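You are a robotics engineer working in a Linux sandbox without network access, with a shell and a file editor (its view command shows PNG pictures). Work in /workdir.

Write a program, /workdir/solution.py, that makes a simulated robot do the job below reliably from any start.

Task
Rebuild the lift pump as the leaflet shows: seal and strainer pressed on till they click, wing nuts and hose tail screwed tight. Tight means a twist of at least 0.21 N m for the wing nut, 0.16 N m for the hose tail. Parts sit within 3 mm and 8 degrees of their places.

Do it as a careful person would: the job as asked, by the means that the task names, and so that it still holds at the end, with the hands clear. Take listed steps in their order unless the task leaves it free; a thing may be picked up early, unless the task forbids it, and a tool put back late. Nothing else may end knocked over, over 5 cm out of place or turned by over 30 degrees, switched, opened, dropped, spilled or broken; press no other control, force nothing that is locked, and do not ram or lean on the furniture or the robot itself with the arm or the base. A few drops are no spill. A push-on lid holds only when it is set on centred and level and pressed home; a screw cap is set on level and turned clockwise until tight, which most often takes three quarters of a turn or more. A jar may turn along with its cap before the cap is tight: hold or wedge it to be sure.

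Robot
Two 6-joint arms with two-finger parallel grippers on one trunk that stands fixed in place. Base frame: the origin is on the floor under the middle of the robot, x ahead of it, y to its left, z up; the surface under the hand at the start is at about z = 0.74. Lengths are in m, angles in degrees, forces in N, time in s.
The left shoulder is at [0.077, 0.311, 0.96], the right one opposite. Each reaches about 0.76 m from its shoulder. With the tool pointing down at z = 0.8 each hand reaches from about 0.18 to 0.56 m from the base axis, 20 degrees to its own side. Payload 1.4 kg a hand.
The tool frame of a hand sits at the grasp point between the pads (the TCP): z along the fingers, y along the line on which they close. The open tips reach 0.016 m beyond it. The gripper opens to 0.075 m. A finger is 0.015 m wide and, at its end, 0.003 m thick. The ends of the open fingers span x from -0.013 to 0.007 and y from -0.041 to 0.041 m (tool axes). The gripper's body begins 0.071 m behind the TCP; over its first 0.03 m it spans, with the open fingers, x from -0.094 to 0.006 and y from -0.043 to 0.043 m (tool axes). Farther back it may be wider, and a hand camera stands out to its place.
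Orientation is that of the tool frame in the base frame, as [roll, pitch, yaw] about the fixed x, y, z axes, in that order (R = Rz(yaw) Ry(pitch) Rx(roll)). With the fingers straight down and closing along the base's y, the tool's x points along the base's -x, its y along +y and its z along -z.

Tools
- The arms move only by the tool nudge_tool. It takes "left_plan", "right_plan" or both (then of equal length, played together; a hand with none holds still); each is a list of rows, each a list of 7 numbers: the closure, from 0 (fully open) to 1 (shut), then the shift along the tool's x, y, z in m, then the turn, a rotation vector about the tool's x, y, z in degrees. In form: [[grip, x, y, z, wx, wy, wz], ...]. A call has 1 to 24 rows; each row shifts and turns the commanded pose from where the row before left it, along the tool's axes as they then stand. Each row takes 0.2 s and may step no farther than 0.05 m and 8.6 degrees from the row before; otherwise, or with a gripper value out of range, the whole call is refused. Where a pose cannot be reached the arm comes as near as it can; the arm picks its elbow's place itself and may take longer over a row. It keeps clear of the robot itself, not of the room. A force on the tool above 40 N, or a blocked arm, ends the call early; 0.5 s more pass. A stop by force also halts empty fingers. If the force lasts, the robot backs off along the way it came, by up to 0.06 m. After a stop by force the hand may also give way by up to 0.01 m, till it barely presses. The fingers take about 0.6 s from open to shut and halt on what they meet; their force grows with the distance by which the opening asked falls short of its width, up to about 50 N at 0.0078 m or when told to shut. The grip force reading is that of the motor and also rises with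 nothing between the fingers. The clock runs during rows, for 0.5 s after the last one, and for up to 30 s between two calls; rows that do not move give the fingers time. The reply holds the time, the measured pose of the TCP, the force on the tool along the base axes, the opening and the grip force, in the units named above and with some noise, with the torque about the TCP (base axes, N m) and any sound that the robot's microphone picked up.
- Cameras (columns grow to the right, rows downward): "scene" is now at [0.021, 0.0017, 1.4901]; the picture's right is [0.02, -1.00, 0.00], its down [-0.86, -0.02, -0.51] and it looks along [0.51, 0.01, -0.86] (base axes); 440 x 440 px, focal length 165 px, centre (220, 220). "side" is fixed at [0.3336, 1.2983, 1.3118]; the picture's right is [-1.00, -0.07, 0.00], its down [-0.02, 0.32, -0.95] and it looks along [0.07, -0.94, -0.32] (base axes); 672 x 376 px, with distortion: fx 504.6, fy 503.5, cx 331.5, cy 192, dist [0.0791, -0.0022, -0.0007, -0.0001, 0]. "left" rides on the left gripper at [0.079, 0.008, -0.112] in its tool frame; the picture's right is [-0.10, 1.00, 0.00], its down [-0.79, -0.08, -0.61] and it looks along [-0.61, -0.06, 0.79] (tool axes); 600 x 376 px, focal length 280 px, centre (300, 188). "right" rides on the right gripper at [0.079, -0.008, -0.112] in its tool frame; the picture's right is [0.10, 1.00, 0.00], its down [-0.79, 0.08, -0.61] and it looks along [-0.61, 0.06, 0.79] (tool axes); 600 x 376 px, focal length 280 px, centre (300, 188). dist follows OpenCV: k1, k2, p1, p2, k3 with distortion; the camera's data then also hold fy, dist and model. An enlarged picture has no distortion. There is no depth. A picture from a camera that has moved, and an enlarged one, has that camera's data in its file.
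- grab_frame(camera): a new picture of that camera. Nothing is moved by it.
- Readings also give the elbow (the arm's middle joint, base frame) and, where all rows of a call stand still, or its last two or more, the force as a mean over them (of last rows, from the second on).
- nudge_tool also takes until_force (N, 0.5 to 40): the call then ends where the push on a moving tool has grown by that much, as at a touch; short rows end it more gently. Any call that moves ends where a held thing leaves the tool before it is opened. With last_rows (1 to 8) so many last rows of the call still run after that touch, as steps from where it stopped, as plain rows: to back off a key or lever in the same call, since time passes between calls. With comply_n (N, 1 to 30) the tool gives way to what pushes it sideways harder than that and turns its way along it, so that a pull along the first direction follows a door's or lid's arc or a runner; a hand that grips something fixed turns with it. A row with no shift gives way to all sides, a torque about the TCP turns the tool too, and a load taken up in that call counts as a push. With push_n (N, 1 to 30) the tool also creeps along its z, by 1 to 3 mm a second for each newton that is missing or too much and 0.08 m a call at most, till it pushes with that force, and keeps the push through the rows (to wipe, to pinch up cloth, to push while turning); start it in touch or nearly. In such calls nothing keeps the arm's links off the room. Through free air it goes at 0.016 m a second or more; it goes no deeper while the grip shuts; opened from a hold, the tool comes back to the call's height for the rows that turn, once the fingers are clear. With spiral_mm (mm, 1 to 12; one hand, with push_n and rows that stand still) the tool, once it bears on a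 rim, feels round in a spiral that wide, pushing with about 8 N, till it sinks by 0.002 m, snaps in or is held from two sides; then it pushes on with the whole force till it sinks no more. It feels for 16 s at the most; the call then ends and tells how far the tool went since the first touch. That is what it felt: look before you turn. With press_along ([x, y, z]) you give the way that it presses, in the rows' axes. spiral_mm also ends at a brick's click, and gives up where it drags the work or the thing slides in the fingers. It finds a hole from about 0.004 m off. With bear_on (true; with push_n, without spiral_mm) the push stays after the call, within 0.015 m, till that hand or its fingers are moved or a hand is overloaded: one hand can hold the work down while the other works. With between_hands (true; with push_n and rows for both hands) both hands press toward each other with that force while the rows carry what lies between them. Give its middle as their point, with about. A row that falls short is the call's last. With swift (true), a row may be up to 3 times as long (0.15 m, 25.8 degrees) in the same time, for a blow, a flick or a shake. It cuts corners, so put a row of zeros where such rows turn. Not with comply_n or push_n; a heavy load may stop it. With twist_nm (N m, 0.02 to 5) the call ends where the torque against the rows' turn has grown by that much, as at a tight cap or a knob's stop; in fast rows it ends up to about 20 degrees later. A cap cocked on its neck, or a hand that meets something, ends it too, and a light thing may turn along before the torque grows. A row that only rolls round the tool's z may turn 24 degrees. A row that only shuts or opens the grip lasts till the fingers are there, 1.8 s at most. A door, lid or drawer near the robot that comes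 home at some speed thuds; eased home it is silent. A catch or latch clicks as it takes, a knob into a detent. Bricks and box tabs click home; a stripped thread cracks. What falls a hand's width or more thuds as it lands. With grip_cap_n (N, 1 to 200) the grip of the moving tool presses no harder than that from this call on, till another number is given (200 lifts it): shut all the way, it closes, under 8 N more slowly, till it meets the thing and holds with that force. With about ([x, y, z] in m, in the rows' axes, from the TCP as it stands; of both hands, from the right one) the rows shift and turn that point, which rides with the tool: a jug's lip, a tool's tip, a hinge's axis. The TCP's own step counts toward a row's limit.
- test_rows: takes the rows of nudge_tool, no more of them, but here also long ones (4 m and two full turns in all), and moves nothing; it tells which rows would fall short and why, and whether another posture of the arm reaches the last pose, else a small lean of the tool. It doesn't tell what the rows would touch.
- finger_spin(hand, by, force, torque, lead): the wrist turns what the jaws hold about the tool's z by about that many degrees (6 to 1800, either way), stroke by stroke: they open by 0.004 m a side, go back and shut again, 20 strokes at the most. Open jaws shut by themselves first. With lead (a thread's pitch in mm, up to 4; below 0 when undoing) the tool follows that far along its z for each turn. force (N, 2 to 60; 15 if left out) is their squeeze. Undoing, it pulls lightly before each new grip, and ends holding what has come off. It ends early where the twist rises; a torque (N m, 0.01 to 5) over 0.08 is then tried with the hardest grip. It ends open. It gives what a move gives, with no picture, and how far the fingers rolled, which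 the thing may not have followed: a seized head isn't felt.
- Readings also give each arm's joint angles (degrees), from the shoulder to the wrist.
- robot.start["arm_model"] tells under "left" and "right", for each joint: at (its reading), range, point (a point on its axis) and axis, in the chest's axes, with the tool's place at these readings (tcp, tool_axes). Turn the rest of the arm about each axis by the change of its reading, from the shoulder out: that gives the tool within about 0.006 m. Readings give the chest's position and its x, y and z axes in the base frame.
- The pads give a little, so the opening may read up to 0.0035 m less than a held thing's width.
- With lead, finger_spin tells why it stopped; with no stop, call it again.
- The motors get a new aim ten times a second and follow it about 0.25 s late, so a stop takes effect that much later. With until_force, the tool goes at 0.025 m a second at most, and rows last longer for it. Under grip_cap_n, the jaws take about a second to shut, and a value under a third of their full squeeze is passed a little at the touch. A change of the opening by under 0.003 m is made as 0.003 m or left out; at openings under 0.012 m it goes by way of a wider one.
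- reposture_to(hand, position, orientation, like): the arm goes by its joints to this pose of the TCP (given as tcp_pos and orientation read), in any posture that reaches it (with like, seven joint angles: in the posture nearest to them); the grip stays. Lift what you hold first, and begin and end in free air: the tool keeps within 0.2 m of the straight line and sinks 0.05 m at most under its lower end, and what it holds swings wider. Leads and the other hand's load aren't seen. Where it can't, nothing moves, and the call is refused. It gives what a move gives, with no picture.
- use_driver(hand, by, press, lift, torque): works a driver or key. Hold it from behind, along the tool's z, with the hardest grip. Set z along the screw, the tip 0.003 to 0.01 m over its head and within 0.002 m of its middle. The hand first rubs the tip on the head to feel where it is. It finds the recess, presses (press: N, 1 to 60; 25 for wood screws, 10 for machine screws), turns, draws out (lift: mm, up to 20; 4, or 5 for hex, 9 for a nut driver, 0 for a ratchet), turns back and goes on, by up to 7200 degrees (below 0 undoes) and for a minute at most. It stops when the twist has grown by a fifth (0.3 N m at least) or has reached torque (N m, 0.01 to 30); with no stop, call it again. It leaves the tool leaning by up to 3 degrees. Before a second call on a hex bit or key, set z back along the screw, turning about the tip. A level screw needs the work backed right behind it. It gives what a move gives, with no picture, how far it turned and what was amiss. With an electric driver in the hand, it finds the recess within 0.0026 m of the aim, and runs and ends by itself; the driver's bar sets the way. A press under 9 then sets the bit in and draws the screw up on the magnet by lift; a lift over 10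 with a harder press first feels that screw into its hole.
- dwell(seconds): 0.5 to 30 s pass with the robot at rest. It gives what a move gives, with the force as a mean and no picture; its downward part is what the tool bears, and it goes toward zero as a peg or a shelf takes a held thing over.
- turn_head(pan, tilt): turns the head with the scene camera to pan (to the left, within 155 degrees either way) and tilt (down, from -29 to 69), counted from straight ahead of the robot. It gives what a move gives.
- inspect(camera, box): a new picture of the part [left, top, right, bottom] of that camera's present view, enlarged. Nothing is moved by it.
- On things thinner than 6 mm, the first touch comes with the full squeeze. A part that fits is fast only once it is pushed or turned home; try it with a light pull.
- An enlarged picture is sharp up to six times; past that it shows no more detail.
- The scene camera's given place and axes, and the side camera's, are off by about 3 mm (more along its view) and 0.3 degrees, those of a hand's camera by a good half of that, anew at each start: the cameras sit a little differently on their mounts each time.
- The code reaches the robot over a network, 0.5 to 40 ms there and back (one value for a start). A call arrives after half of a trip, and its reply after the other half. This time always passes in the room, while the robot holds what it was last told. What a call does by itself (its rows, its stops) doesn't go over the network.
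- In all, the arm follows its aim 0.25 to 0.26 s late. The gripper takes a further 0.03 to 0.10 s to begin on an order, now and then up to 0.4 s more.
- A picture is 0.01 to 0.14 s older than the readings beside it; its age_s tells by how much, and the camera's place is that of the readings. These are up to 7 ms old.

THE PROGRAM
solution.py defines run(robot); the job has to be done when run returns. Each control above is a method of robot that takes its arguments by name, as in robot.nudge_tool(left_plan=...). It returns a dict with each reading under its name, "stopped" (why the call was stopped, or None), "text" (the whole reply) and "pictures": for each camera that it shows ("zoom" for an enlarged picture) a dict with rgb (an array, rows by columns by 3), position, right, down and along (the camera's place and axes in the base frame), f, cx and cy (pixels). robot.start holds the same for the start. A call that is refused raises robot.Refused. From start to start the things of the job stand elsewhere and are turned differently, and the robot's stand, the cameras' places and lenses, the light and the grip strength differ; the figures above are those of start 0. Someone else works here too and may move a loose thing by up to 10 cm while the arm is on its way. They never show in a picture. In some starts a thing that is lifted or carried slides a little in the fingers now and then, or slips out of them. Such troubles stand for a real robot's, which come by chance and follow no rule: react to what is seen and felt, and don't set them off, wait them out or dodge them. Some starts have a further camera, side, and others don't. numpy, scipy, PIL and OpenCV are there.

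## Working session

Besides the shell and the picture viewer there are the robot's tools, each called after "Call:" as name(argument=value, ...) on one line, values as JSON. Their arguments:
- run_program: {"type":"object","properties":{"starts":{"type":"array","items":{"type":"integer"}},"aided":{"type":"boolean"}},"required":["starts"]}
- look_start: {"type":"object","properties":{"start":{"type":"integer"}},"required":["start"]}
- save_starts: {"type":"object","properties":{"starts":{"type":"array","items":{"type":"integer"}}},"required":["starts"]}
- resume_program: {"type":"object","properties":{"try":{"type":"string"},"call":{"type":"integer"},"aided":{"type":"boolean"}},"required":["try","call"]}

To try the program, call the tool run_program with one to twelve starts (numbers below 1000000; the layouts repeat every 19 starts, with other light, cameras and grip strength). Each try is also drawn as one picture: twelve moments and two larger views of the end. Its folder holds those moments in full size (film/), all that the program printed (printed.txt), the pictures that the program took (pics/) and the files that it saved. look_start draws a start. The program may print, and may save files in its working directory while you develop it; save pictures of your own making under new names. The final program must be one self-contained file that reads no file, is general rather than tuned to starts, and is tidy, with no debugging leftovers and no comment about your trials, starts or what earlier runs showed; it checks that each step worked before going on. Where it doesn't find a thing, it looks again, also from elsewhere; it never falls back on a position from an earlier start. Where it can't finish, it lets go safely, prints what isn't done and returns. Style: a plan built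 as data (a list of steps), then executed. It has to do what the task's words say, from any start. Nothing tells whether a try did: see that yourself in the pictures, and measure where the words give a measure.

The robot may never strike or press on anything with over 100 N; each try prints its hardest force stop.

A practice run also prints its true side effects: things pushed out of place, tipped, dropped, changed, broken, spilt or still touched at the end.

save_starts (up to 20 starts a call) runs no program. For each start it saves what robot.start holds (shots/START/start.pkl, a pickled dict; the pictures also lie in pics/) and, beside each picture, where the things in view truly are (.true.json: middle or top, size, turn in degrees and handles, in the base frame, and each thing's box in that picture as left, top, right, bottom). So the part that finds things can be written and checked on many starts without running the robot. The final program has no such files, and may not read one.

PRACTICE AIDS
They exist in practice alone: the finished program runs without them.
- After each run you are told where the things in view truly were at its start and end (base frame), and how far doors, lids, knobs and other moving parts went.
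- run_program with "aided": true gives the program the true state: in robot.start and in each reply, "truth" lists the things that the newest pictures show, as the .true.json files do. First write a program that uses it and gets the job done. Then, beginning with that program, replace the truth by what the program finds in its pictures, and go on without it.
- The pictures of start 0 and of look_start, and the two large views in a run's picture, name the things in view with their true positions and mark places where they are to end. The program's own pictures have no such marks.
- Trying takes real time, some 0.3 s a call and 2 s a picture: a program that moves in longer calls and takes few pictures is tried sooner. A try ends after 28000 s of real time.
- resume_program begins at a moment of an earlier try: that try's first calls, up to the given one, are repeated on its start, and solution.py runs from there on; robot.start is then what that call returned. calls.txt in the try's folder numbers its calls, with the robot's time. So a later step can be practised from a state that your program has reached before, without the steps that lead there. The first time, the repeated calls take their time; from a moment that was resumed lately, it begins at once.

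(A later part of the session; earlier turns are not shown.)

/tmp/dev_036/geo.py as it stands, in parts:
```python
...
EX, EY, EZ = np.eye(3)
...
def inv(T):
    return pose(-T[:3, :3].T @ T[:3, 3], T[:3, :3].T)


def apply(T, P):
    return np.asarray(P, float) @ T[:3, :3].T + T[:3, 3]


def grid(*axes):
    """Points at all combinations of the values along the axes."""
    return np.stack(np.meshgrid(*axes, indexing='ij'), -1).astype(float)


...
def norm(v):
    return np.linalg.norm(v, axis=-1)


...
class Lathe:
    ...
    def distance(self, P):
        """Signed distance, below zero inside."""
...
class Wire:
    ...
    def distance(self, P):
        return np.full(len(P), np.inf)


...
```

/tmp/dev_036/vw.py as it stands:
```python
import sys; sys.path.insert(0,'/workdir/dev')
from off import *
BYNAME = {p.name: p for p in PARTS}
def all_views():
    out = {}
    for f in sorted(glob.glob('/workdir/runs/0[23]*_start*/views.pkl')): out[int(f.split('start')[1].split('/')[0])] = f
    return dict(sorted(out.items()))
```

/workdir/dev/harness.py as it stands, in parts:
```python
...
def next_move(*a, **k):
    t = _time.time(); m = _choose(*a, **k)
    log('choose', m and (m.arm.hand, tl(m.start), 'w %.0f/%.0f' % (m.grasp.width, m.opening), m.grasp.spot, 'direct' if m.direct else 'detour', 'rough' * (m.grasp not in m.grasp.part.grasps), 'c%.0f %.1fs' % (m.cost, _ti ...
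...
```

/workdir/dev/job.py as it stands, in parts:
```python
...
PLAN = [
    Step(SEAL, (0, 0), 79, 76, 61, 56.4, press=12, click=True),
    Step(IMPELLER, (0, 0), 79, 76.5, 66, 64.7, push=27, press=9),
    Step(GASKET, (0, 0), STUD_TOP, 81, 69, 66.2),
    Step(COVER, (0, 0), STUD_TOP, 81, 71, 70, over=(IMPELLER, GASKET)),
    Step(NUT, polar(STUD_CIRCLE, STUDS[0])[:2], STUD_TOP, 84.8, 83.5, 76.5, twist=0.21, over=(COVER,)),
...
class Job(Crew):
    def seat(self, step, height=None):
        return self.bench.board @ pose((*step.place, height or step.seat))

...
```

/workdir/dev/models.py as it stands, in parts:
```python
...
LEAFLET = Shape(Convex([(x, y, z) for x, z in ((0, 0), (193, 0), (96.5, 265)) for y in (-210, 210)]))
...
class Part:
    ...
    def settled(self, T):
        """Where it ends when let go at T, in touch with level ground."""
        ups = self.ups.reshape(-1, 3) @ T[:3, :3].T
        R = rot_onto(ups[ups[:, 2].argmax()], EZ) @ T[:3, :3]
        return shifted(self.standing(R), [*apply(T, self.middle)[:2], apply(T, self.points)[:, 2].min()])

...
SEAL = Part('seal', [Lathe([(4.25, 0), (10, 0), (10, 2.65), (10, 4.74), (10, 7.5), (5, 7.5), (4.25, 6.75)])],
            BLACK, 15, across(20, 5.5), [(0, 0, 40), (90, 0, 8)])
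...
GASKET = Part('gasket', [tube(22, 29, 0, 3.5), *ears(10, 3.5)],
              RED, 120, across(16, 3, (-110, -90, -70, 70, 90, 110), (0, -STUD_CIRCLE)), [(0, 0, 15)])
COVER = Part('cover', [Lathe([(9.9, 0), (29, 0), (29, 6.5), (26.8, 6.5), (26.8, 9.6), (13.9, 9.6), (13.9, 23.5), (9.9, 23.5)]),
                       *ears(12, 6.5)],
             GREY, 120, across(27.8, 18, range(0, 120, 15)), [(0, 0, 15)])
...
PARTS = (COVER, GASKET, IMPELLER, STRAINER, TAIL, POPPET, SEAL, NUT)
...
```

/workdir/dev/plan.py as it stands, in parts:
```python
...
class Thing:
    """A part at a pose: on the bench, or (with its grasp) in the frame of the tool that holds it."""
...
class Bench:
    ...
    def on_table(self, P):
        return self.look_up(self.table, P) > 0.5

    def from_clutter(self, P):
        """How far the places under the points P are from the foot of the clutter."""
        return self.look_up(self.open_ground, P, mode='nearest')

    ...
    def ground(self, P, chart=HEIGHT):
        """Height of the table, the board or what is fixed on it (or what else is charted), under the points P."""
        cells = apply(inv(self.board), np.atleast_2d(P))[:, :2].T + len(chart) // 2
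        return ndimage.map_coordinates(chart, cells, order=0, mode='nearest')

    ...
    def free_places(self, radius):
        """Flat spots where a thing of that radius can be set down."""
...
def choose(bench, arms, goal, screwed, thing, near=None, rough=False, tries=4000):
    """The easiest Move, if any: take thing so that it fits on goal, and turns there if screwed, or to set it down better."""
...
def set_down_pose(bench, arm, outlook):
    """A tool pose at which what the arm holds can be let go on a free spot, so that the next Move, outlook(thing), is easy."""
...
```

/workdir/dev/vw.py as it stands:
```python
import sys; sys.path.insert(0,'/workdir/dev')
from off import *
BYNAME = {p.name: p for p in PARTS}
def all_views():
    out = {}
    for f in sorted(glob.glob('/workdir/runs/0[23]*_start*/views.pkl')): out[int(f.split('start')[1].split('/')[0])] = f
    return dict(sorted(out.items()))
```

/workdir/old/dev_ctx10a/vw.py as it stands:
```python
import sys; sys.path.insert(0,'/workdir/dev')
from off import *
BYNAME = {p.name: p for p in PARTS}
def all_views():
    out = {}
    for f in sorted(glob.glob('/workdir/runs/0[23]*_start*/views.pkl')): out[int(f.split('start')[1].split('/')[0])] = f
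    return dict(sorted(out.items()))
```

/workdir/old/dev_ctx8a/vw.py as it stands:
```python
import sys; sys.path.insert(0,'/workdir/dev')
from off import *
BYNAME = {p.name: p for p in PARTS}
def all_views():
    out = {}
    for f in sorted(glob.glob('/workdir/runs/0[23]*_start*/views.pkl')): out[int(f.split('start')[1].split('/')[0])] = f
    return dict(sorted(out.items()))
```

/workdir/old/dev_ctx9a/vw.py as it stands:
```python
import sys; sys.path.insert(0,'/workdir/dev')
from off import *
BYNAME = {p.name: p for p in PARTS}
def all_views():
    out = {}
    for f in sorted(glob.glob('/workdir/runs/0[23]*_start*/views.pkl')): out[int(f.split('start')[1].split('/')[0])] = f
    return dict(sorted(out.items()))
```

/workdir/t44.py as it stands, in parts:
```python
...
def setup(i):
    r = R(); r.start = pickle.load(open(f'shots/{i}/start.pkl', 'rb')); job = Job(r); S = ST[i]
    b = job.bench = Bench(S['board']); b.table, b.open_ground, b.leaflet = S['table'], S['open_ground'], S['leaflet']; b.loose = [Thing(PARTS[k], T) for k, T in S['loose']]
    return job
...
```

```bash
cd /workdir && sed -n 420,650p dev/job.py; cat dev/full.py dev/head.py; cat build.sh
```

```text
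        self.rise(arm, release_opening(arm.held.grasp))
        return True

    def start_thread(self, arm, step, T):
        """Turn the held part on as far as the wrist goes, bearing on it lightly; whether it then stands a light pull."""
        seat = self.seat(step, step.release)
        low, _ = free_turn(self.bench, arm, seat, inv(seat) @ T, release_opening(arm.held.grasp))
        sweep = (-low) % 360
        path = [arm.joints(turned(T, seat[:3, 3], -a * EZ)) for a in np.linspace(0, sweep, int(sweep / 12) + 2)[1:]]
        arm.run(arm.ahead(path + arm.lead(-2.5 * EZ)), 2)
        level = arm.tool()[2, 3]
        arm.run([arm.q + arm.lead(5 * EZ)], 0.4)
        lift = arm.tool()[2, 3] - level
        arm.relax()
        return lift < 5

    def find_on_seat(self, arm, step):
        """The step's part as the arm's camera sees it on its place, home or not, even cocked; None if it is not there."""
        part, heights = step.part, np.linspace(step.seat, step.caught, int((step.caught - step.seat) / 6) + 2)
        self.sight_kit(arm)
        picture = arm.look(apply(self.seat(step, heights.mean()), part.middle), part.radius + 14)
        guesses = [self.seat(step, z) @ spin(a) for z in heights for a in (range(0, 180, 10) if part is NUT else [0])]
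        others = self.occluders(arm) + [(PUMP, self.bench.board)]
        result = trace(picture, part, guesses, 4, spread((0.4, 0.4, 4), (2, 2, 8)), others)
        if result.share < 0.28 and not step.twist:
            guesses = [turned(T, self.seat(step, step.entry)[:3, 3], polar(10, a)) for T in guesses for a in range(0, 360, 45)]
            cocked = trace(picture, part, guesses, 4, spread((1, 1, 4), (5, 5, 8)), others)
            result = cocked if cocked.share > result.share + 0.1 else result
        off = gap(self.seat(step), result.T)
        if result.share > 0.22 and norm(off[:2]) < 3.5 and off[2] > -3 and angle_between(result.T[:3, 2], EZ) < 20:
            return Thing(part, result.T)

    def is_home(self, step, thing):
        return thing.height < step.seat + 2.2 and angle_between(thing.T[:3, 2], EZ) < 7

    def tick_off(self, thing):
        """Count the next step as done, if the thing seen on its place is home."""
        step = self.todo[0]
        if not thing or not self.is_home(step, thing):
            raise Trouble('the %s is not home' % step.part.name)
        self.bench.built.append(thing)
        del self.todo[0]

    def has_clicked(self):
        return any(sound in arm.heard for arm in self.arms for sound in ('snap', 'click'))

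    def press(self, step, thing, most):
        """Press the part home with two fingertips, till it clicks or with the force most."""
        bench, top = self.bench, apply(self.seat(step), 2 * step.part.middle)
        ways = [(arm, tool_pose(top, bearing(top - arm.chain.base[:3, 3]) + turn, tilt) @ pose((-5.5, 0, -16)))
                for arm in self.arms for turn in range(-60, 61, 15) for tilt in range(15, 46, 5)]
        costs = np.array([bench.effort(arm, T) + self.is_parked(arm) for arm, T in ways])
        ways = [ways[k] for k, in cheapest(costs, 60)]
        free = [(arm, T) for arm, T in ways if bench.clearance(arm, hand_balls(step.press), T) > 1]
        if not free:
            raise Trouble('there is no room to press the %s' % step.part.name)
        (arm, T), touch = free[0], thing.height - step.seat
        clear = max(touch, step.entry + BOARD_TOP - top[2])
        self.travel(arm, shifted(T, (clear + 20) * EZ))
        arm.grip(step.press)
        self.sight_kit(arm)
        arm.settle(shifted(T, (clear + 3) * EZ))
        if not self.feel_in(arm, shifted(T, max(touch + 2, clear - 3) * EZ)):
            raise Trouble('the fingertips do not reach the %s' % step.part.name)
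        arm.lower(arm.tool(arm.aim)[2, 3] - T[2, 3] - touch + 5)
        self.bear_down(arm, most, lambda: step.click and self.has_clicked())
        self.rise(arm)
        arm.grip(FULL_OPENING - 15)
        return arm

    def screw(self, step, thing):
        """Turn the part, looking at it before each stroke, till it has proved tight in two different grips."""
        seat, ways = self.seat(step), []
        for arm in self.arms:
            for tilt in range(10, 56, 5):
                hold = tool_pose(7.5 * EZ, 0, tilt) @ pose((1.5 - min(tilt, 45) / 8, 0, -13))
                low, high = free_turn(self.bench, arm, shifted(seat, 3 * EZ), hold, TURNING_OPENING)
                stroke = min(high - low, 215)
                worth = 0.4 * stroke + 60 * ((stroke + 6) // 90) - abs(tilt - 17) - 15 * self.is_parked(arm)
                ways.append((worth, arm, hold, low, high))
        _, arm, hold, low, high = max(ways, key=lambda way: way[0])
        if high - low < 75:
            raise Trouble('there is no room to turn the %s' % step.part.name)

        def tool(yaw, lift=0.0):
            return shifted(seat, (rest + lift) * EZ) @ spin(yaw) @ hold

        def arc(start, end, lift=0.0):
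            return [arm.joints(tool(yaw, lift)) for yaw in np.linspace(start, end, int(abs(end - start) / 20) + 2)[1:]]

        rest = least = thing.height - step.seat
        arm.grip(TURNING_OPENING)
        self.travel(arm, tool(high, 30))
        arm.glide(tool(high, 3))
        idle, firm, end = 0, 0, low
        while idle < 1300:
            thing = self.find_on_seat(arm, step)
            if not thing:
                raise Trouble('the %s is not on its thread' % step.part.name)
            rest, start = thing.height - step.seat, high
            gently = rest < 3 or firm
            if step.part is NUT:
                square = high - (high - bearing((inv(seat) @ thing.T)[:3, 0]) + 12) % 90 + 12
                start = min(high, square if gently and square > low + 35 else square + 12)
            if firm and start < end + 45 and start > low + 120:
                start -= 90
            idle, least = (0, rest) if rest < least - 0.5 else (idle + max(start - low, 90), least)
            grip = [*arc(high, start), arm.joints(tool(start)), 0]
            turn = list(arc(start, low) + arm.lead(-(2.5 if rest > step.release - step.seat - 1.5 else 0.5) * EZ))
            try:
                arm.run(arm.ahead(grip if gently else grip + turn), 3, squeeze=HARD if gently else 30)
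                twist = self.tighten(arm, step, turn, firm) if gently else 0
            except Stopped:
                if arm.opening > 3:
                    raise
                twist = 0
                arm.let_go(TURNING_OPENING)
            firm = firm + (twist > step.twist + 0.05) if twist > step.twist - 0.05 else 0
            if firm == 2:
                self.rise(arm)
                return arm
            end = low + (bearing((inv(seat) @ arm.tool() @ inv(hold))[:3, 0]) - low + 30) % 360 - 30
            arm.follow([TURNING_OPENING, arm.joints(tool(end, 3)), *arc(end, high, 3)], 3)
        raise Trouble('the %s does not screw down' % step.part.name)

    def tighten(self, arm, step, turn, firm):
        """Turn till the twist rises, unless the part was firm before, then in small steps till it is tight; the twist."""
        width, most = arm.opening, 0
        if not firm:
            with contextlib.suppress(Stopped):
                arm.run(arm.ahead(turn), 2, twist_nm=0.15)
                return 0
        T, axis = arm.tool(), self.seat(step)[:3, 3]
        with contextlib.suppress(Stopped):
            for angle in np.arange(3, min(turn_between(T, arm.tool(turn[-1])) + 8, 30 if firm else 50), 3.5):
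                if most > step.twist + 0.13 or abs(arm.opening - width) > 1.5:
                    break
                arm.run([arm.joints(turned(T, axis, -angle * EZ))])
                most = max(most, arm.wringing())
        arm.let_go(TURNING_OPENING)
        return most

    def bring(self, step):
        """Fetch the step's part, turning it upright on the way if need be, and put it on its place; the arm that did."""
        for _ in range(7):
            thing = self.locate(step.part)
            move = self.reach_for(thing)
            if self.take(thing, move) and move.direct and self.put_on(move.arm, step):
                return move.arm
            self.set_down(move.arm)
        raise Trouble('the %s does not come into a good grip' % step.part.name)

    def carry_out(self, step):
        """One step of the plan, or what is left of it."""
        part, thing = step.part, None
        if self.begun:
            arm = self.go_and_see(Thing(part, self.seat(step, step.caught)).crown)
            thing = arm and self.find_on_seat(arm, step)
        if thing and not (step.press or step.twist or self.is_home(step, thing)):
            self.bench.loose.insert(0, thing)
            thing = None
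        if not thing:
            for arm in self.arms:
                arm.heard = ''
            arm = self.bring(step)
            thing = self.find_on_seat(arm, step)
        if thing and step.twist:
            thing = self.find_on_seat(self.screw(step, thing), step)
        for most in (27, 31, 34) if step.press else ():
            if thing and (thing.height > step.seat + 1.5 or step.click and not self.has_clicked()):
                thing = self.find_on_seat(self.press(step, thing, most), step)
        self.tick_off(thing)
        self.begun = False

    def advance(self, left):
        """Carry out steps till no more than so many are left."""
        while len(self.todo) > left:
            self.carry_out(self.todo[0])

    def get_ready(self, again):
        """Find everything and calibrate both arms; again means with the head turned otherwise."""
        self.bench = None
        self.robot.turn_head(pan=(0, 6, -6)[again % 3], tilt=(60, 55, 65)[again % 3])
        self.survey()
        for arm in self.arms:
            self.calibrate(arm)

    def recover(self):
        """Free both hands, whatever they were at, and park them."""
        for arm in self.arms:
            if self.is_parked(arm) and not arm.held:
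                continue
            arm.relax()
            if not arm.held or arm.opening < 3:
                arm.held = None
                arm.grip(min(max(arm.opening + 12, 30), FULL_OPENING))
            if self.bench and self.bench.clearance(arm, self.balls(arm), arm.tool()) < 15:
                self.rise(arm)
            if arm.held:
                self.set_down(arm)
            self.park(arm)

    def persist(self, action):
        """Try an action, which is told how often it has failed, till it succeeds; whether it did."""
        for failures in range(TRIES):
            try:
                if failures:
                    self.recover()
                action(failures)
                return True
            except Exception as trouble:
                print('Trouble:', trouble)
        return False

    def work(self):
        going = self.persist(self.get_ready)
        for left in reversed(range(len(PLAN))):
            going = going and self.persist(lambda failures: self.advance(left))
        self.persist(lambda failures: self.recover())
        if self.todo:
            print('Not done:', ', '.join(step.part.name for step in self.todo))
        else:
            print('The pump is rebuilt.')


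def run(robot):
    Job(robot).work()
TRIES = 5
def run(robot): dev_run(robot, Job.work, 9000)
"""Rebuild the lift pump: seal, impeller, gasket, cover, wing nuts, strainer, poppet and hose tail.

The scene camera finds the kit and the loose parts by fitting models of them to its picture. Each arm learns its own
errors from the pump as its camera sees it. The steps of PLAN are then carried out in turn: a part is found from close
by, taken (and stood upright first if it lies), measured in the hand, put on its place, pressed or screwed home, and
checked by sight, by its click or by its twist. A step that fails is taken up again from a new look.
"""
#!/bin/bash
# usage: build.sh experiment [checkpoint.pkl]  (dev build with harness);  build.sh final
cd /workdir/dev
if [ "$1" = final ]; then cat head.py geo.py vis.py kin.py models.py arm.py plan.py find.py job.py > ../solution.py; else
cat geo.py vis.py kin.py models.py arm.py plan.py find.py job.py truth.py dog.py harness.py > ../solution.py
if [ -n "$2" ]; then python3 - <<PY >> ../solution.py
import base64,zlib,sys
sys.path.insert(0,'/workdir/dev')
from off import *
b=open('/workdir/$2','rb').read(); print('BLOB = %r' % base64.b64encode(zlib.compress(b)))
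print('resume at call', loads(b)['calls'], file=sys.stderr)
PY
else echo "BLOB = None" >> ../solution.py; fi
cat $1.py >> ../solution.py; fi
python3 -c "import ast;ast.parse(open('/workdir/solution.py').read())"
```

```bash
cd /workdir && cat dev/models.py; cat t44.py; cat t75.py
```

```text
# ---------------------------------------------------------------- the kit and the hand

TABLE_TOP, BOARD_TOP = 740.0, 754.0
STUDS = (-90, 30, 150)
STUD_CIRCLE, STUD_TOP = 44.0, 85.7
OUTLET = (0.0, 62.0)

BOARD = Shape(
    box((-125, 125), (-290, 290), (TABLE_TOP - BOARD_TOP, 0)),
    *[tube(0, 2.3, -1, 5.4, (-75, y)) for y in (-110, -172, -234)],
    tube(7.2, 11.3, -1, 8.7, (-75, 245)), tube(0, 9.3, -1, 3.5, (50, 255)), tube(0, 19.8, -1, 3.5, (50, -150)))

PUMP = Shape(
    box((-46.2, 46.2), (-54.7, 54.7), (0, 6.8)),
    *[box(xs, (-64.4, 64.4), (0, 6.3)) for xs in ((-54.4, -46.3), (46.3, 54.4))],
    *[box((-54.4, 54.4), ys, (0, 6.3)) for ys in ((-64.4, -56.4), (56.4, 64.4))],
    Lathe([(0, 6), (36, 6), (36, 48.2), (33.9, 50.3), (0, 50.3)]),
    Lathe([(0, 49), (28.9, 49), (28.9, 66), (22, 66), (22, 56.4), (0, 56.4)]),
    Lathe([(0, 55), (3.95, 55), (3.95, 79), (0, 79)], rings=()),
    tube(0, 13, 50.4, 73.8, OUTLET), tube(8.25, 9.9, 73, 84.1, OUTLET), box((-7.9, 7.9), (25, 52), (50.4, 64)),
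    *[solid for a in STUDS for solid in (
        tube(0, 7.9, 50.4, 66, polar(STUD_CIRCLE, a)), box((25, STUD_CIRCLE), (-6.9, 6.9), (50.4, 66), a),
        Lathe([(0, 65), (2.9, 65), (2.9, STUD_TOP - 0.9), (2, STUD_TOP), (0, STUD_TOP)], polar(STUD_CIRCLE, a), (3,)))])

KIT = Shape(*PUMP.solids, *BOARD.solids)
POSTS = Shape(tube(0, 9, -1, 7, (-75, 115)), tube(0, 14, -1, 7, (-75, 180)),
              box((3, 67), (155, 161), (-1, 8)), box((3, 67), (189, 195), (-1, 8)))
STAND = Shape(box((-120, 164), (-455, 455), (800, 860)))
LEAFLET = Shape(Convex([(x, y, z) for x, z in ((0, 0), (193, 0), (96.5, 265)) for y in (-210, 210)]))


def ears(width, height):
    return [solid for a in STUDS for solid in (tube(3.6, 8, 0, height, polar(STUD_CIRCLE, a)),
                                               box((26, 39), (-width / 2, width / 2), (0, height), a))]


def vanes():
    solids = []
    for turn in range(0, 360, 60):
        line = [polar(r, a + turn) for r, a in ((7, 38), (13.5, 43.8), (19.7, 56.4))]
        for p, q in zip(line, line[1:]):
            side = np.cross(unit(q - p), EZ) * 0.76
            solids.append(Convex([end + s * side + z * EZ for end in (p, q) for s in (-1, 1) for z in (1, 9.3)]))
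    return solids


PAD_SPOTS = [(-3.5, 10), (-2, 7), (1, 7), (-4.5, 5.5), (-1, 5), (1, 5), (0, 3.5), (0, 2.5), (3, 5), (3, 3), (-3, 3.5)]


class Part:
    """A kind of loose part, upright on its origin.

    colour: its tint, how far that varies, and the range of its lightness.
    period: the turn about z after which it is the same (15 stands for round).
    pinches: the ways to hold it, as (a frame between the pads with y across them, width, the way from there to a contact).
    rests: the ways in which it can lie, as (tilt about x, roll about z, the lean from which it falls back).
    """

    def __init__(self, name, solids, colour, period, pinches, rests):
        self.name, self.shape, self.period, self.pinches, self.rests = name, Shape(*solids), period, pinches, rests
        self.tint, self.tint_spread, self.shades = np.array(colour)
        self.points = np.vstack([solid.edges(1e4 * EX, 2.0)[0] for solid in solids])
        self.middle = np.array([0, 0, self.points[:, 2].max() / 2])
        self.radius = norm(self.points - self.middle).max()
        self.spins = np.array([spin(a) for a in range(0, 360, period)])
        self.ups = np.array([self.spins[:, :3, :3] @ (rot(EX * tilt) @ rot(EZ * roll))[2] for tilt, roll, _ in rests])
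        tilts = range(-30, 61, 10) if len(rests) == 1 else range(-170, 181, 10)
        self.grasps = [Grasp(self, at @ tool_pose((0, 0, 0), 0, tilt), width, contact, *spot)
                       for at, width, contact in pinches for tilt in tilts for spot in PAD_SPOTS]

    def standing(self, R):
        """Its pose when turned by R, with its lowest point at z = 0 and its middle over the origin."""
        x, y, _ = R @ self.middle
        return pose((-x, -y, -(self.points @ R[2]).min()), R)

    def leans(self, up):
        """The angles between these directions of its own and the upward one of each of its rests."""
        return np.degrees(np.arccos(np.clip(np.einsum('...i,rsi->...rs', up, self.ups).max(-1), -1, 1)))

    def settled(self, T):
        """Where it ends when let go at T, in touch with level ground."""
        ups = self.ups.reshape(-1, 3) @ T[:3, :3].T
        R = rot_onto(ups[ups[:, 2].argmax()], EZ) @ T[:3, :3]
        return shifted(self.standing(R), [*apply(T, self.middle)[:2], apply(T, self.points)[:, 2].min()])

    def upset(self, up):
        """What it costs to let it go with these directions of its own upward: least if it ends safely upright."""
        tilts, _, safe = np.array(self.rests).T
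        return (tilts / 5 + 4 * (self.leans(up) / safe) ** 2).min(-1)

    def pinched(self, T, opening):
        """The pose nearest to T, in the tool's frame, in which one of its pinches fills the opening; or None."""
        frames = [T @ turn @ at for at, width, _ in self.pinches if -4 < opening - width < 1 for turn in self.spins]
        if frames:
            frame = max(frames, key=lambda frame: abs(frame[1, 1]))
            turn = rotvec(rot_onto(frame[:3, 1] * np.sign(frame[1, 1]), EY))
            return shifted(turned(T, frame[:3, 3], turn), -frame[1, 3] * EY)


class Grasp:
    """The tool's pose in a part's frame when the pinch lies on the pads at x, so deep behind their tips.

    margin: how far both contacts are from the pads' edges.
    """

    def __init__(self, part, pinch, width, contact, x, depth):
        self.part, self.width, self.contact = part, width, contact
        self.T, self.spot = pinch @ pose((-x, 0, depth - 16)), np.array([x, 0, 16 - depth])
        dx, _, dz = contact @ pinch[:3, :3]
        self.margin = min(depth - abs(dz), 6.5 - x - abs(dx), 0.75 * (x + 7 + 0.8 * depth - abs(dx - 0.8 * dz)))

    def fits(self):
        balls = hand_balls(self.width + 2)
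        return (self.part.shape.distance(apply(self.T, balls[:, :3])) - balls[:, 3]).min() > 0.5


def across(width, height, yaws=(0,), at=(0, 0), contact=0 * EX):
    return [(pose((at[0], at[1], height)) @ spin(yaw), width, contact) for yaw in yaws]


WING = [(5.2, 2.7), (12.6, 6.4), (14.4, 12.6), (13.4, 18.9), (8.7, 19), (4.8, 8)]
BARBS = [(7, 13), (7, 18.5), (8, 18.5), (7, 24.2), (8, 24.2), (7, 29.8), (8, 29.8), (7, 35.5)]
BLACK, GREY = ((-0.14, 0.3), (0.055, 0.06), (-4, -0.7)), ((-0.14, 0.3), (0.055, 0.06), (-1.3, 4))
RED, GREEN = ((0.63, 0.06), (0.12, 0.08), (-4, 4)), ((-0.76, -0.22), (0.14, 0.1), (-4, 4))
YELLOW, BRASS = ((0.02, -0.75), (0.07, 0.25), (-4, 4)), ((0.15, -0.7), (0.1, 0.22), (-4, 4))

SEAL = Part('seal', [Lathe([(4.25, 0), (10, 0), (10, 2.65), (10, 4.74), (10, 7.5), (5, 7.5), (4.25, 6.75)])],
            BLACK, 15, across(20, 5.5), [(0, 0, 40), (90, 0, 8)])
IMPELLER = Part('impeller', [tube(4.22, 20, 0, 2.25), tube(4.22, 8, 1, 15), box((-4, 4), (-4.9, -2.87), (1, 14.999)), *vanes()],
                GREY, 360, across(16, 13.5, range(0, 360, 15)), [(0, 0, 20)])
GASKET = Part('gasket', [tube(22, 29, 0, 3.5), *ears(10, 3.5)],
              RED, 120, across(16, 3, (-110, -90, -70, 70, 90, 110), (0, -STUD_CIRCLE)), [(0, 0, 15)])
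COVER = Part('cover', [Lathe([(9.9, 0), (29, 0), (29, 6.5), (26.8, 6.5), (26.8, 9.6), (13.9, 9.6), (13.9, 23.5), (9.9, 23.5)]),
                       *ears(12, 6.5)],
             GREY, 120, across(27.8, 18, range(0, 120, 15)), [(0, 0, 15)])
NUT = Part('wing nut', [tube(3.3, 7, 0, 8.5), *[Convex([(s * x, y, z) for x, z in WING for y in (-2.2, 2.2)]) for s in (-1, 1)]],
           GREY, 180, across(14, 6) + across(28.8, 12.6, [90]) + across(28.8, 12.6, [73, 107], contact=12 * EX),
           [(0, 0, 20), (90, 0, 10), (90, -17, 10), (90, 17, 10), (117, 0, 10), (180, 0, 8)])
STRAINER = Part('strainer', [Lathe([(0, 12.5), (14.4, 12.5), (14.4, 1), (15.2, 0), (17, 0), (17, 19.5), (14.5, 22), (0, 22)])],
                YELLOW, 15, across(34, 11), [(0, 0, 30), (90, 0, 12), (180, 0, 30)])
POPPET = Part('poppet', [Lathe([(0, 0), (6, 0), (7, 1), (7, 14.7), (4, 17.8), (4, 37), (3, 38), (0, 38)])],
              GREEN, 15, across(8, 31), [(0, 0, 6), (90, 0, 25)])
TAIL = Part('hose tail', [Lathe([(4.7, 10), (10.5, 10), (10.5, 0), (14.7, 0), (14.7, 8), (14.7, 13), *BARBS, (4.7, 35.5)],
                                rings=(0, 2, 3, 4, 5, 13, 14))],
            BRASS, 15, across(29.4, 8) + across(16, 27), [(0, 0, 25), (107, 0, 20), (180, 0, 10)])
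PARTS = (COVER, GASKET, IMPELLER, STRAINER, TAIL, POPPET, SEAL, NUT)
LOOKALIKES = {STRAINER: TAIL, TAIL: STRAINER}

FINGER = [(16, -8, 2.7), (-13, -32, 7.4), (-48, -94, 22), (-62, -94, 26)]


def hand_shape(opening):
    """What the hand hides from its own camera."""
    solids = [box((-94, 8), (-70, 70), (-110, -60), drawn=False)]
    for side in (-1, 1):
        cuts = [[(x, side * (opening / 2 + y), z) for x in (back, 6.5) for y in (-0.3, thick + 0.5)] for z, back, thick in FINGER]
        solids += [Convex(a + b, drawn=False) for a, b in zip(cuts, cuts[1:])]
    return Shape(*solids)


def open_fingers():
    """The edges that the hand's camera sees of the wide open fingers."""
    outer = [(6.4, 39.7, 13.7), (6.4, 44.5, -12.8), (6.4, 59.3, -48)]
    inner = [(6.4, 37, 13.7), (-6.5, 37, 13.7), (-40.5, 38.4, -27)]
    return Shape(*[Wire(np.array(outer[::-1] + inner) * (1, side, 1)) for side in (-1, 1)])


HAND_CORNERS = np.array([(5.5, 0, 16), (-8, 0, 16), (-32, 0, -13), (-94, 0, -48), (98, 0, -114), (92, 0, -108)])


@functools.lru_cache(None)
def hand_balls(opening):
    """Balls (x, y, z, radius) in the tool frame that stand for the hand when clearances are reckoned."""
    zs, backs, thicks = np.array(FINGER[::-1]).T
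    balls = [(86, y, -120, 12) for y in (-8, 8)] + [(x, 0, -116, 10) for x in (10, 35, 60)]
    balls += [(x, y, -82, 20) for x in (-80, -45, -10) for y in (-45, -15, 15, 45)]
    balls += [(-50, 0, -120, 36), (-44, 0, -185, 70)]
    for z in (16, 14.5, 12, 8, 4, 0, -5, -11, -18, -26, -35, -45, -58):
        back, thick, step = np.interp(z, zs, backs), np.interp(z, zs, thicks), 3 + (16 - z) / 7
        for x in np.linspace(back, 6.5 - (z == 16), int((6.5 - back) / step) + 2):
            balls += [(x, side * (opening / 2 + y), z, (step - 3) / 3) for side in (-1, 1) for y in (0, thick)]
    return np.array(balls)
import sys; sys.path.insert(0,'/workdir/dev')
from vw import *
ST = {**pickle.load(open('statesa.pkl','rb')), **pickle.load(open('statesb.pkl','rb'))}
class R: pass
def tl(T): return 'yaw %4.0f tilt %3.0f side %3.0f' % (bearing(np.cross(T[:3, 1], EZ)), tool_tilt(T), np.degrees(np.arcsin(T[2, 1])))
def setup(i):
    r = R(); r.start = pickle.load(open(f'shots/{i}/start.pkl', 'rb')); job = Job(r); S = ST[i]
    b = job.bench = Bench(S['board']); b.table, b.open_ground, b.leaflet = S['table'], S['open_ground'], S['leaflet']; b.loose = [Thing(PARTS[k], T) for k, T in S['loose']]
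    return job
def rest(part, T, bench):
    k = part.leans(T[2, :3]).argmin(); tilt = part.rests[k][0]
    ups = part.spins[:, :3, :3] @ rot(EX * tilt)[2]; u = ups[(ups @ T[2, :3]).argmax()]
    w = T[:3, :3] @ u; Rn = rot(unit(np.cross(w, EZ) + 1e-9 * EX) * angle_between(w, EZ)) @ T[:3, :3]
    m = apply(T, part.middle); return shifted(part.standing(Rn), [m[0], m[1], bench.ground(m)[0]])
if __name__ == '__main__':
  for i in [int(a) for a in sys.argv[1].split(',')]:
    job = setup(i); b = job.bench; print('==', i, b.board[:2, 3].round())
    for step in PLAN:
        part = step.part; things = [t for t in b.loose if t.part is part]
        if not things: print('   no', part.name); continue
        thing = things[0]; line = '  %-9s' % part.name
        try:
          for n in range(5):
            t0 = time.time(); goal, tilts = job.seat(step, step.release), (5, 38) if step.twist else (-30, 75)
            m = next_move(b, job.arms, goal, bool(step.twist), thing)
            if not m: raise Trouble('no move')
            arm = m.arm
            line += ' [t%.0f] %s %s w%.0f+%.0f (%.1f,%.1f) c%.0f %.1fs' % (angle_between(thing.T[:3, 2], EZ), arm.hand[0], tl(m.start), m.grasp.width, m.opening - m.grasp.width, m.grasp.spot[0], 16 - m.grasp.spot[2], m.cost, time.time() - t0)
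            arm.held = Thing(part, inv(m.grasp.T), m.grasp); b.loose.remove(thing)
            t0 = time.time()
            T = job.fitting_pose(arm, step) if m.direct else None
            if T is not None: line += ' => %s %.1fs' % (tl(T), time.time() - t0); break
            T = set_down_pose(b, arm, lambda t: choose(b, job.arms, goal, bool(step.twist), t, tries=200)); P = T @ arm.held.T
            line += ' %s-> down tilt %.0f lean %.0f %.1fs\n           ' % ('NOFIT' if m.direct else '', tool_tilt(T), angle_between(P[:3, 2], EZ), time.time() - t0)
            thing = Thing(part, part.settled(P)); b.loose.insert(0, thing)
        except Trouble as e: line += ' TROUBLE %s' % e; b.loose = [t for t in b.loose if t is not thing]
        for a in job.arms: a.held = None
        b.built.append(Thing(part, job.seat(step)))
        print(line)
import re,glob,numpy as np,sys
rows=[]
for d in sorted(glob.glob('runs/0[234]*_start*')):
    if int(d[5:8])<int(sys.argv[1]): continue
    try: L=open(d+'/log.txt').read().split('\n')
    except: continue
    for i,l in enumerate(L):
        if 'set down wing nut' in l and ' tilt 0 ' in l:
            j=max(k for k in range(i) if 'SET DOWN' in L[k])
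            if 'held True' not in L[j-1]: continue
            t0=int(re.search(r'world .* tilt (\d+)',L[j-1])[1])
            ch=[x for x in L[:j] if ' choose ' in x][-1]; g=int(re.search(r'tilt (-?\d+)',ch)[1])
            tr=[x for x in L[j:i] if 'travel' in x][0]; s=int(re.search(r'tilt (-?\d+)',tr)[1])
            nx=[x for x in L[i:i+12] if 'sight ' in x]
            out=re.search(r'sight (\w+) .* tilt (\d+)',nx[0]).groups() if nx else None
            rows.append((abs(t0-abs(s-g)),t0,g,s,out,d[5:]))
rows.sort(key=lambda r:r[0])
import collections
B=collections.defaultdict(lambda:[0,0])
for r in rows:
    ok=r[4] and r[4][0]=='True' and int(r[4][1])<20
    B[r[0]//5*5][0 if ok else 1]+=1
    if not ok or r[0]>20: print(r)
print(dict(B))
```

```bash
cd /workdir && cat > t76.py <<'EOF'
from t44 import *
for i in [int(a) for a in sys.argv[1].split(',')]:
    job = setup(i); b = job.bench; line = '== %2d %s' % (i, b.board[:2, 3].round())
    for step in PLAN[:4] + PLAN[7:8]:
        part = step.part
        thing = [t for t in b.loose if t.part is part][0]
        goal = job.seat(step, step.release)
        m = next_move(b, job.arms, goal, False, thing)
        b.loose.remove(thing)
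        line += ' | %s %d:' % (part.name, len(b.free_places(part.radius)))
        if part is not SEAL:
          for arm in job.arms:
            arm.held = Thing(part, inv(m.grasp.T), m.grasp); t0 = time.time()
            try:
                T = set_down_pose(b, arm, lambda t: choose(b, job.arms, goal, False, t, tries=200)); P = T @ arm.held.T
                mv = choose(b, job.arms, goal, False, Thing(part, part.settled(P)))
                line += ' %s%s(%.0f,%.0f)c%.0f' % ('*' if arm is m.arm else '', arm.hand[0], P[0, 3], P[1, 3], mv.cost if mv else 999)
            except Trouble as e: line += ' %s%s NONE' % ('*' if arm is m.arm else '', arm.hand[0])
            arm.held = None
        b.built.append(Thing(part, job.seat(step)))
    print(line, flush=True)
EOF
export OMP_NUM_THREADS=1; (python3 t76.py 0,1,2,3,4,5,6,7,8,9 > a.txt &  python3 t76.py 10,11,12,13,14,15,16,17,18 > b.txt; wait); cat a.txt b.txt; python3 -c "
from t44 import *
print([(p.name, round(p.radius,1)) for p in PARTS])"
```

```text
==  0 [502.  21.] | seal 48: | impeller 14: *l(477,-101)c10 r(450,-125)c4 | gasket 0: *l NONE r NONE | cover 0: l NONE *r NONE | strainer 20: l(450,-125)c3 *r(449,-125)c3
==  1 [497.  66.] | seal 40: | impeller 1: *l(477,-177)c5 r(475,-175)c5 | gasket 0: *l NONE r NONE | cover 0: l NONE *r NONE | strainer 5: *l(475,200)c1 r(475,-175)c4
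==  2 [495. -27.] | seal 28: | impeller 6: *l(399,25)c3 r(400,25)c4 | gasket 0: *l NONE r NONE | cover 0: l NONE *r NONE | strainer 21: l(400,25)c2 *r(400,50)c2
==  3 [494. -29.] | seal 35: | impeller 7: *l(399,50)c3 r(399,50)c4 | gasket 0: *l NONE r NONE | cover 0: l NONE *r NONE | strainer 19: l(400,25)c2 *r(400,50)c2
==  4 [447.  16.] | seal 50: | impeller 17: *l(400,-125)c3 r(400,-125)c4 | gasket 0: *l NONE r NONE | cover 0: *l NONE r NONE | strainer 23: *l(401,-126)c1 r(400,-125)c1
==  5 [392.  16.] | seal 33: | impeller 10: *l(350,-100)c3 r(350,-100)c3 | gasket 0: *l NONE r NONE | cover 0: l NONE *r NONE | strainer 30: *l(350,-100)c1 r(375,-100)c1
==  6 [397.  21.] | seal 59: | impeller 19: *l(375,-100)c3 r(375,-100)c3 | gasket 0: *l NONE r NONE | cover 1: l(402,-202)c1 *r(400,-200)c1 | strainer 29: *l(375,-100)c1 r(375,-100)c1
==  7 [348.  18.] | seal 42: | impeller 16: *l(426,-76)c3 r(425,-75)c3 | gasket 1: *l NONE r(350,-200)c3 | cover 1: *l(353,-209)c1 r(351,-200)c1 | strainer 28: l(350,-100)c1 *r(425,-75)c1
==  8 [402.  15.] | seal 53: | impeller 6: *l(402,-227)c3 r(400,-225)c3 | gasket 0: *l NONE r NONE | cover 0: l NONE *r NONE | strainer 27: l(377,175)c1 *r(376,-98)c1
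==  9 [491.  22.] | seal 11: | impeller 3: *l(400,-25)c3 r(399,-25)c4 | gasket 0: *l NONE r NONE | cover 0: l NONE *r NONE | strainer 23: l(399,-24)c2 *r(399,-26)c2
== 10 [440. -31.] | seal 25: | impeller 11: *l(401,-151)c3 r(400,-150)c3 | gasket 0: *l NONE r NONE | cover 0: l NONE *r NONE | strainer 27: l(350,25)c1 *r(350,-75)c1
== 11 [445.  20.] | seal 37: | impeller 9: *l(350,75)c3 r(350,50)c3 | gasket 0: *l NONE r NONE | cover 0: l NONE *r NONE | strainer 20: l(349,76)c1 *r(349,99)c1
== 12 [496.  72.] | seal 54: | impeller 6: *l(450,-75)c3 r(450,-75)c4 | gasket 0: *l NONE r NONE | cover 0: l NONE *r NONE | strainer 17: l(399,1)c1 *r(399,-1)c1
== 13 [398.  28.] | seal 75: | impeller 23: *l(375,-76)c3 r(375,-100)c3 | gasket 1: *l NONE r(400,-200)c3 | cover 1: *l(405,-205)c1 r(400,-200)c1 | strainer 38: l(375,-100)c1 *r(375,-75)c1
== 14 [491. -33.] | seal 20: | impeller 5: l(399,25)c4 *r(400,-75)c3 | gasket 0: *l NONE r NONE | cover 0: l NONE *r NONE | strainer 24: *l(399,26)c2 r(399,-76)c2
== 15 [543.  20.] | seal 12: | impeller 4: *l(450,75)c4 r(450,75)c5 | gasket 0: *l NONE r NONE | cover 0: l NONE *r NONE | strainer 7: *l(452,86)c11 r(443,-17)c12
== 16 [343.  20.] | seal 39: | impeller 12: *l(375,-76)c3 r(400,-75)c3 | gasket 0: *l NONE r NONE | cover 1: l(351,-204)c1 *r(350,-200)c1 | strainer 33: l(340,-103)c10 *r(348,-189)c10
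== 17 [395.  14.] | seal 52: | impeller 17: *l(300,-50)c2 r(300,-50)c3 | gasket 0: *l NONE r NONE | cover 0: l NONE *r NONE | strainer 29: l(375,-100)c1 *r(375,-100)c1
== 18 [394. -32.] | seal 25: | impeller 4: *l(300,-75)c3 r(300,-75)c3 | gasket 0: *l NONE r NONE | cover 0: l NONE *r NONE | strainer 24: l(376,99)c1 *r(350,-150)c1
[('cover', np.float64(53.3)), ('gasket', np.float64(52.0)), ('impeller', np.float64(21.4)), ('strainer', np.float64(20.2)), ('hose tail', np.float64(23.0)), ('poppet', np.float64(19.9)), ('seal', np.float64(10.7)), ('wing nut', np.float64(16.4))]
```

```bash
cd /workdir && cat > t77.py <<'EOF'
from t44 import *
for i in range(19):
    job = setup(i); b = job.bench; line = '== %2d %s' % (i, b.board[:2, 3].round())
    for step in PLAN[:4]:
        part = step.part
        thing = [t for t in b.loose if t.part is part][0]
        b.loose.remove(thing)
        if part in (GASKET, COVER):
            P = grid(range(250, 521, 10), range(-320, 321, 10), [0]).reshape(-1, 3); P[:, 2] = b.ground(P)
            R = np.array([b.ground(P, b.FLAT) - 8, b.from_clutter(P) - 60, LEAFLET.distance(apply(inv(b.leaflet), P)) - 70,
                np.min([norm((P - t.middle)[:, :2]) - t.part.radius - 25 for t in [*b.loose, Thing(COVER, b.board)]], 0), np.where(b.on_table(P - (part.radius + 50) * EX), 999, 0)])
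            room = R.min(0); o = np.argsort(-room)
            line += ' | %s from (%.0f,%.0f,%.0f) best %.0f at %s by %d, 10th %.0f, 30th %.0f' % (part.name, *thing.T[:3, 3], room[o[0]], P[o[0]].astype(int), R[:, o[0]].argmin(), room[o[10]], room[o[30]])
    print(line, flush=True)
EOF
python3 t77.py
```

```text
==  0 [502.  21.] | gasket from (539,196,762) best 56 at [ 490 -190  754] by 0, 10th 45, 30th 40 | cover from (345,-3,748) best 56 at [ 490 -190  754] by 0, 10th 45, 30th 40
==  1 [497.  66.] | gasket from (533,241,762) best 62 at [ 410 -320  740] by 0, 10th 62, 30th 48 | cover from (585,-159,754) best 62 at [ 430 -300  740] by 0, 10th 62, 30th 48
==  2 [495. -27.] | gasket from (530,148,762) best 38 at [ 520 -270  754] by 3, 10th 30, 30th 27 | cover from (370,-234,756) best 38 at [ 520 -270  754] by 3, 10th 30, 30th 27
==  3 [494. -29.] | gasket from (529,146,762) best 51 at [520 320 740] by 0, 10th 51, 30th 41 | cover from (340,-33,748) best 51 at [520 320 740] by 0, 10th 51, 30th 41
==  4 [447.  16.] | gasket from (483,191,762) best 58 at [ 440 -200  754] by 0, 10th 49, 30th 40 | cover from (307,18,751) best 58 at [ 440 -200  754] by 0, 10th 49, 30th 40
==  5 [392.  16.] | gasket from (428,191,762) best 43 at [ 370 -110  754] by 3, 10th 36, 30th 33 | cover from (321,-221,754) best 56 at [ 390 -210  754] by 0, 10th 48, 30th 42
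==  6 [397.  21.] | gasket from (433,196,762) best 46 at [ 370 -120  754] by 0, 10th 39, 30th 33 | cover from (366,-278,751) best 59 at [ 390 -200  754] by 0, 10th 51, 30th 43
==  7 [348.  18.] | gasket from (384,194,762) best 58 at [ 340 -200  754] by 0, 10th 50, 30th 43 | cover from (217,7,752) best 58 at [ 340 -200  754] by 0, 10th 50, 30th 43
==  8 [402.  15.] | gasket from (438,190,762) best 45 at [ 250 -320  740] by 0, 10th 37, 30th 33 | cover from (401,-109,754) best 53 at [ 390 -190  754] by 0, 10th 47, 30th 41
==  9 [491.  22.] | gasket from (526,197,762) best 37 at [480 260 754] by 0, 10th 32, 30th 26 | cover from (494,-154,754) best 57 at [ 480 -190  754] by 0, 10th 49, 30th 40
== 10 [440. -31.] | gasket from (475,145,762) best 56 at [ 430 -240  754] by 0, 10th 49, 30th 43 | cover from (321,-25,752) best 56 at [ 430 -240  754] by 0, 10th 49, 30th 43
== 11 [445.  20.] | gasket from (481,196,762) best 42 at [ 350 -320  740] by 0, 10th 41, 30th 33 | cover from (308,-199,752) best 42 at [ 420 -190  754] by 3, 10th 41, 30th 33
== 12 [496.  72.] | gasket from (531,247,762) best 46 at [470 -70 754] by 0, 10th 38, 30th 31 | cover from (593,-167,755) best 46 at [470 -70 754] by 0, 10th 38, 30th 31
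== 13 [398.  28.] | gasket from (433,204,762) best 58 at [ 390 -190  754] by 0, 10th 48, 30th 41 | cover from (243,-133,749) best 58 at [ 390 -190  754] by 0, 10th 48, 30th 41
== 14 [491. -33.] | gasket from (526,142,762) best 53 at [520 320 740] by 3, 10th 35, 30th 29 | cover from (541,-184,754) best 55 at [ 500 -260  754] by 0, 10th 45, 30th 41
== 15 [543.  20.] | gasket from (577,196,762) best 43 at [ 520 -110  754] by 0, 10th 42, 30th 32 | cover from (389,-45,747) best 43 at [ 520 -110  754] by 0, 10th 41, 30th 32
== 16 [343.  20.] | gasket from (379,196,762) best 46 at [ 320 -120  754] by 0, 10th 41, 30th 32 | cover from (390,-232,754) best 59 at [ 340 -200  754] by 0, 10th 52, 30th 42
== 17 [395.  14.] | gasket from (430,189,762) best 57 at [ 400 -210  754] by 0, 10th 48, 30th 40 | cover from (231,-245,746) best 57 at [ 400 -210  754] by 0, 10th 48, 30th 40
== 18 [394. -32.] | gasket from (429,143,762) best 57 at [250 320 740] by 0, 10th 47, 30th 35 | cover from (402,-235,754) best 58 at [ 390 -250  754] by 0, 10th 54, 30th 45
```

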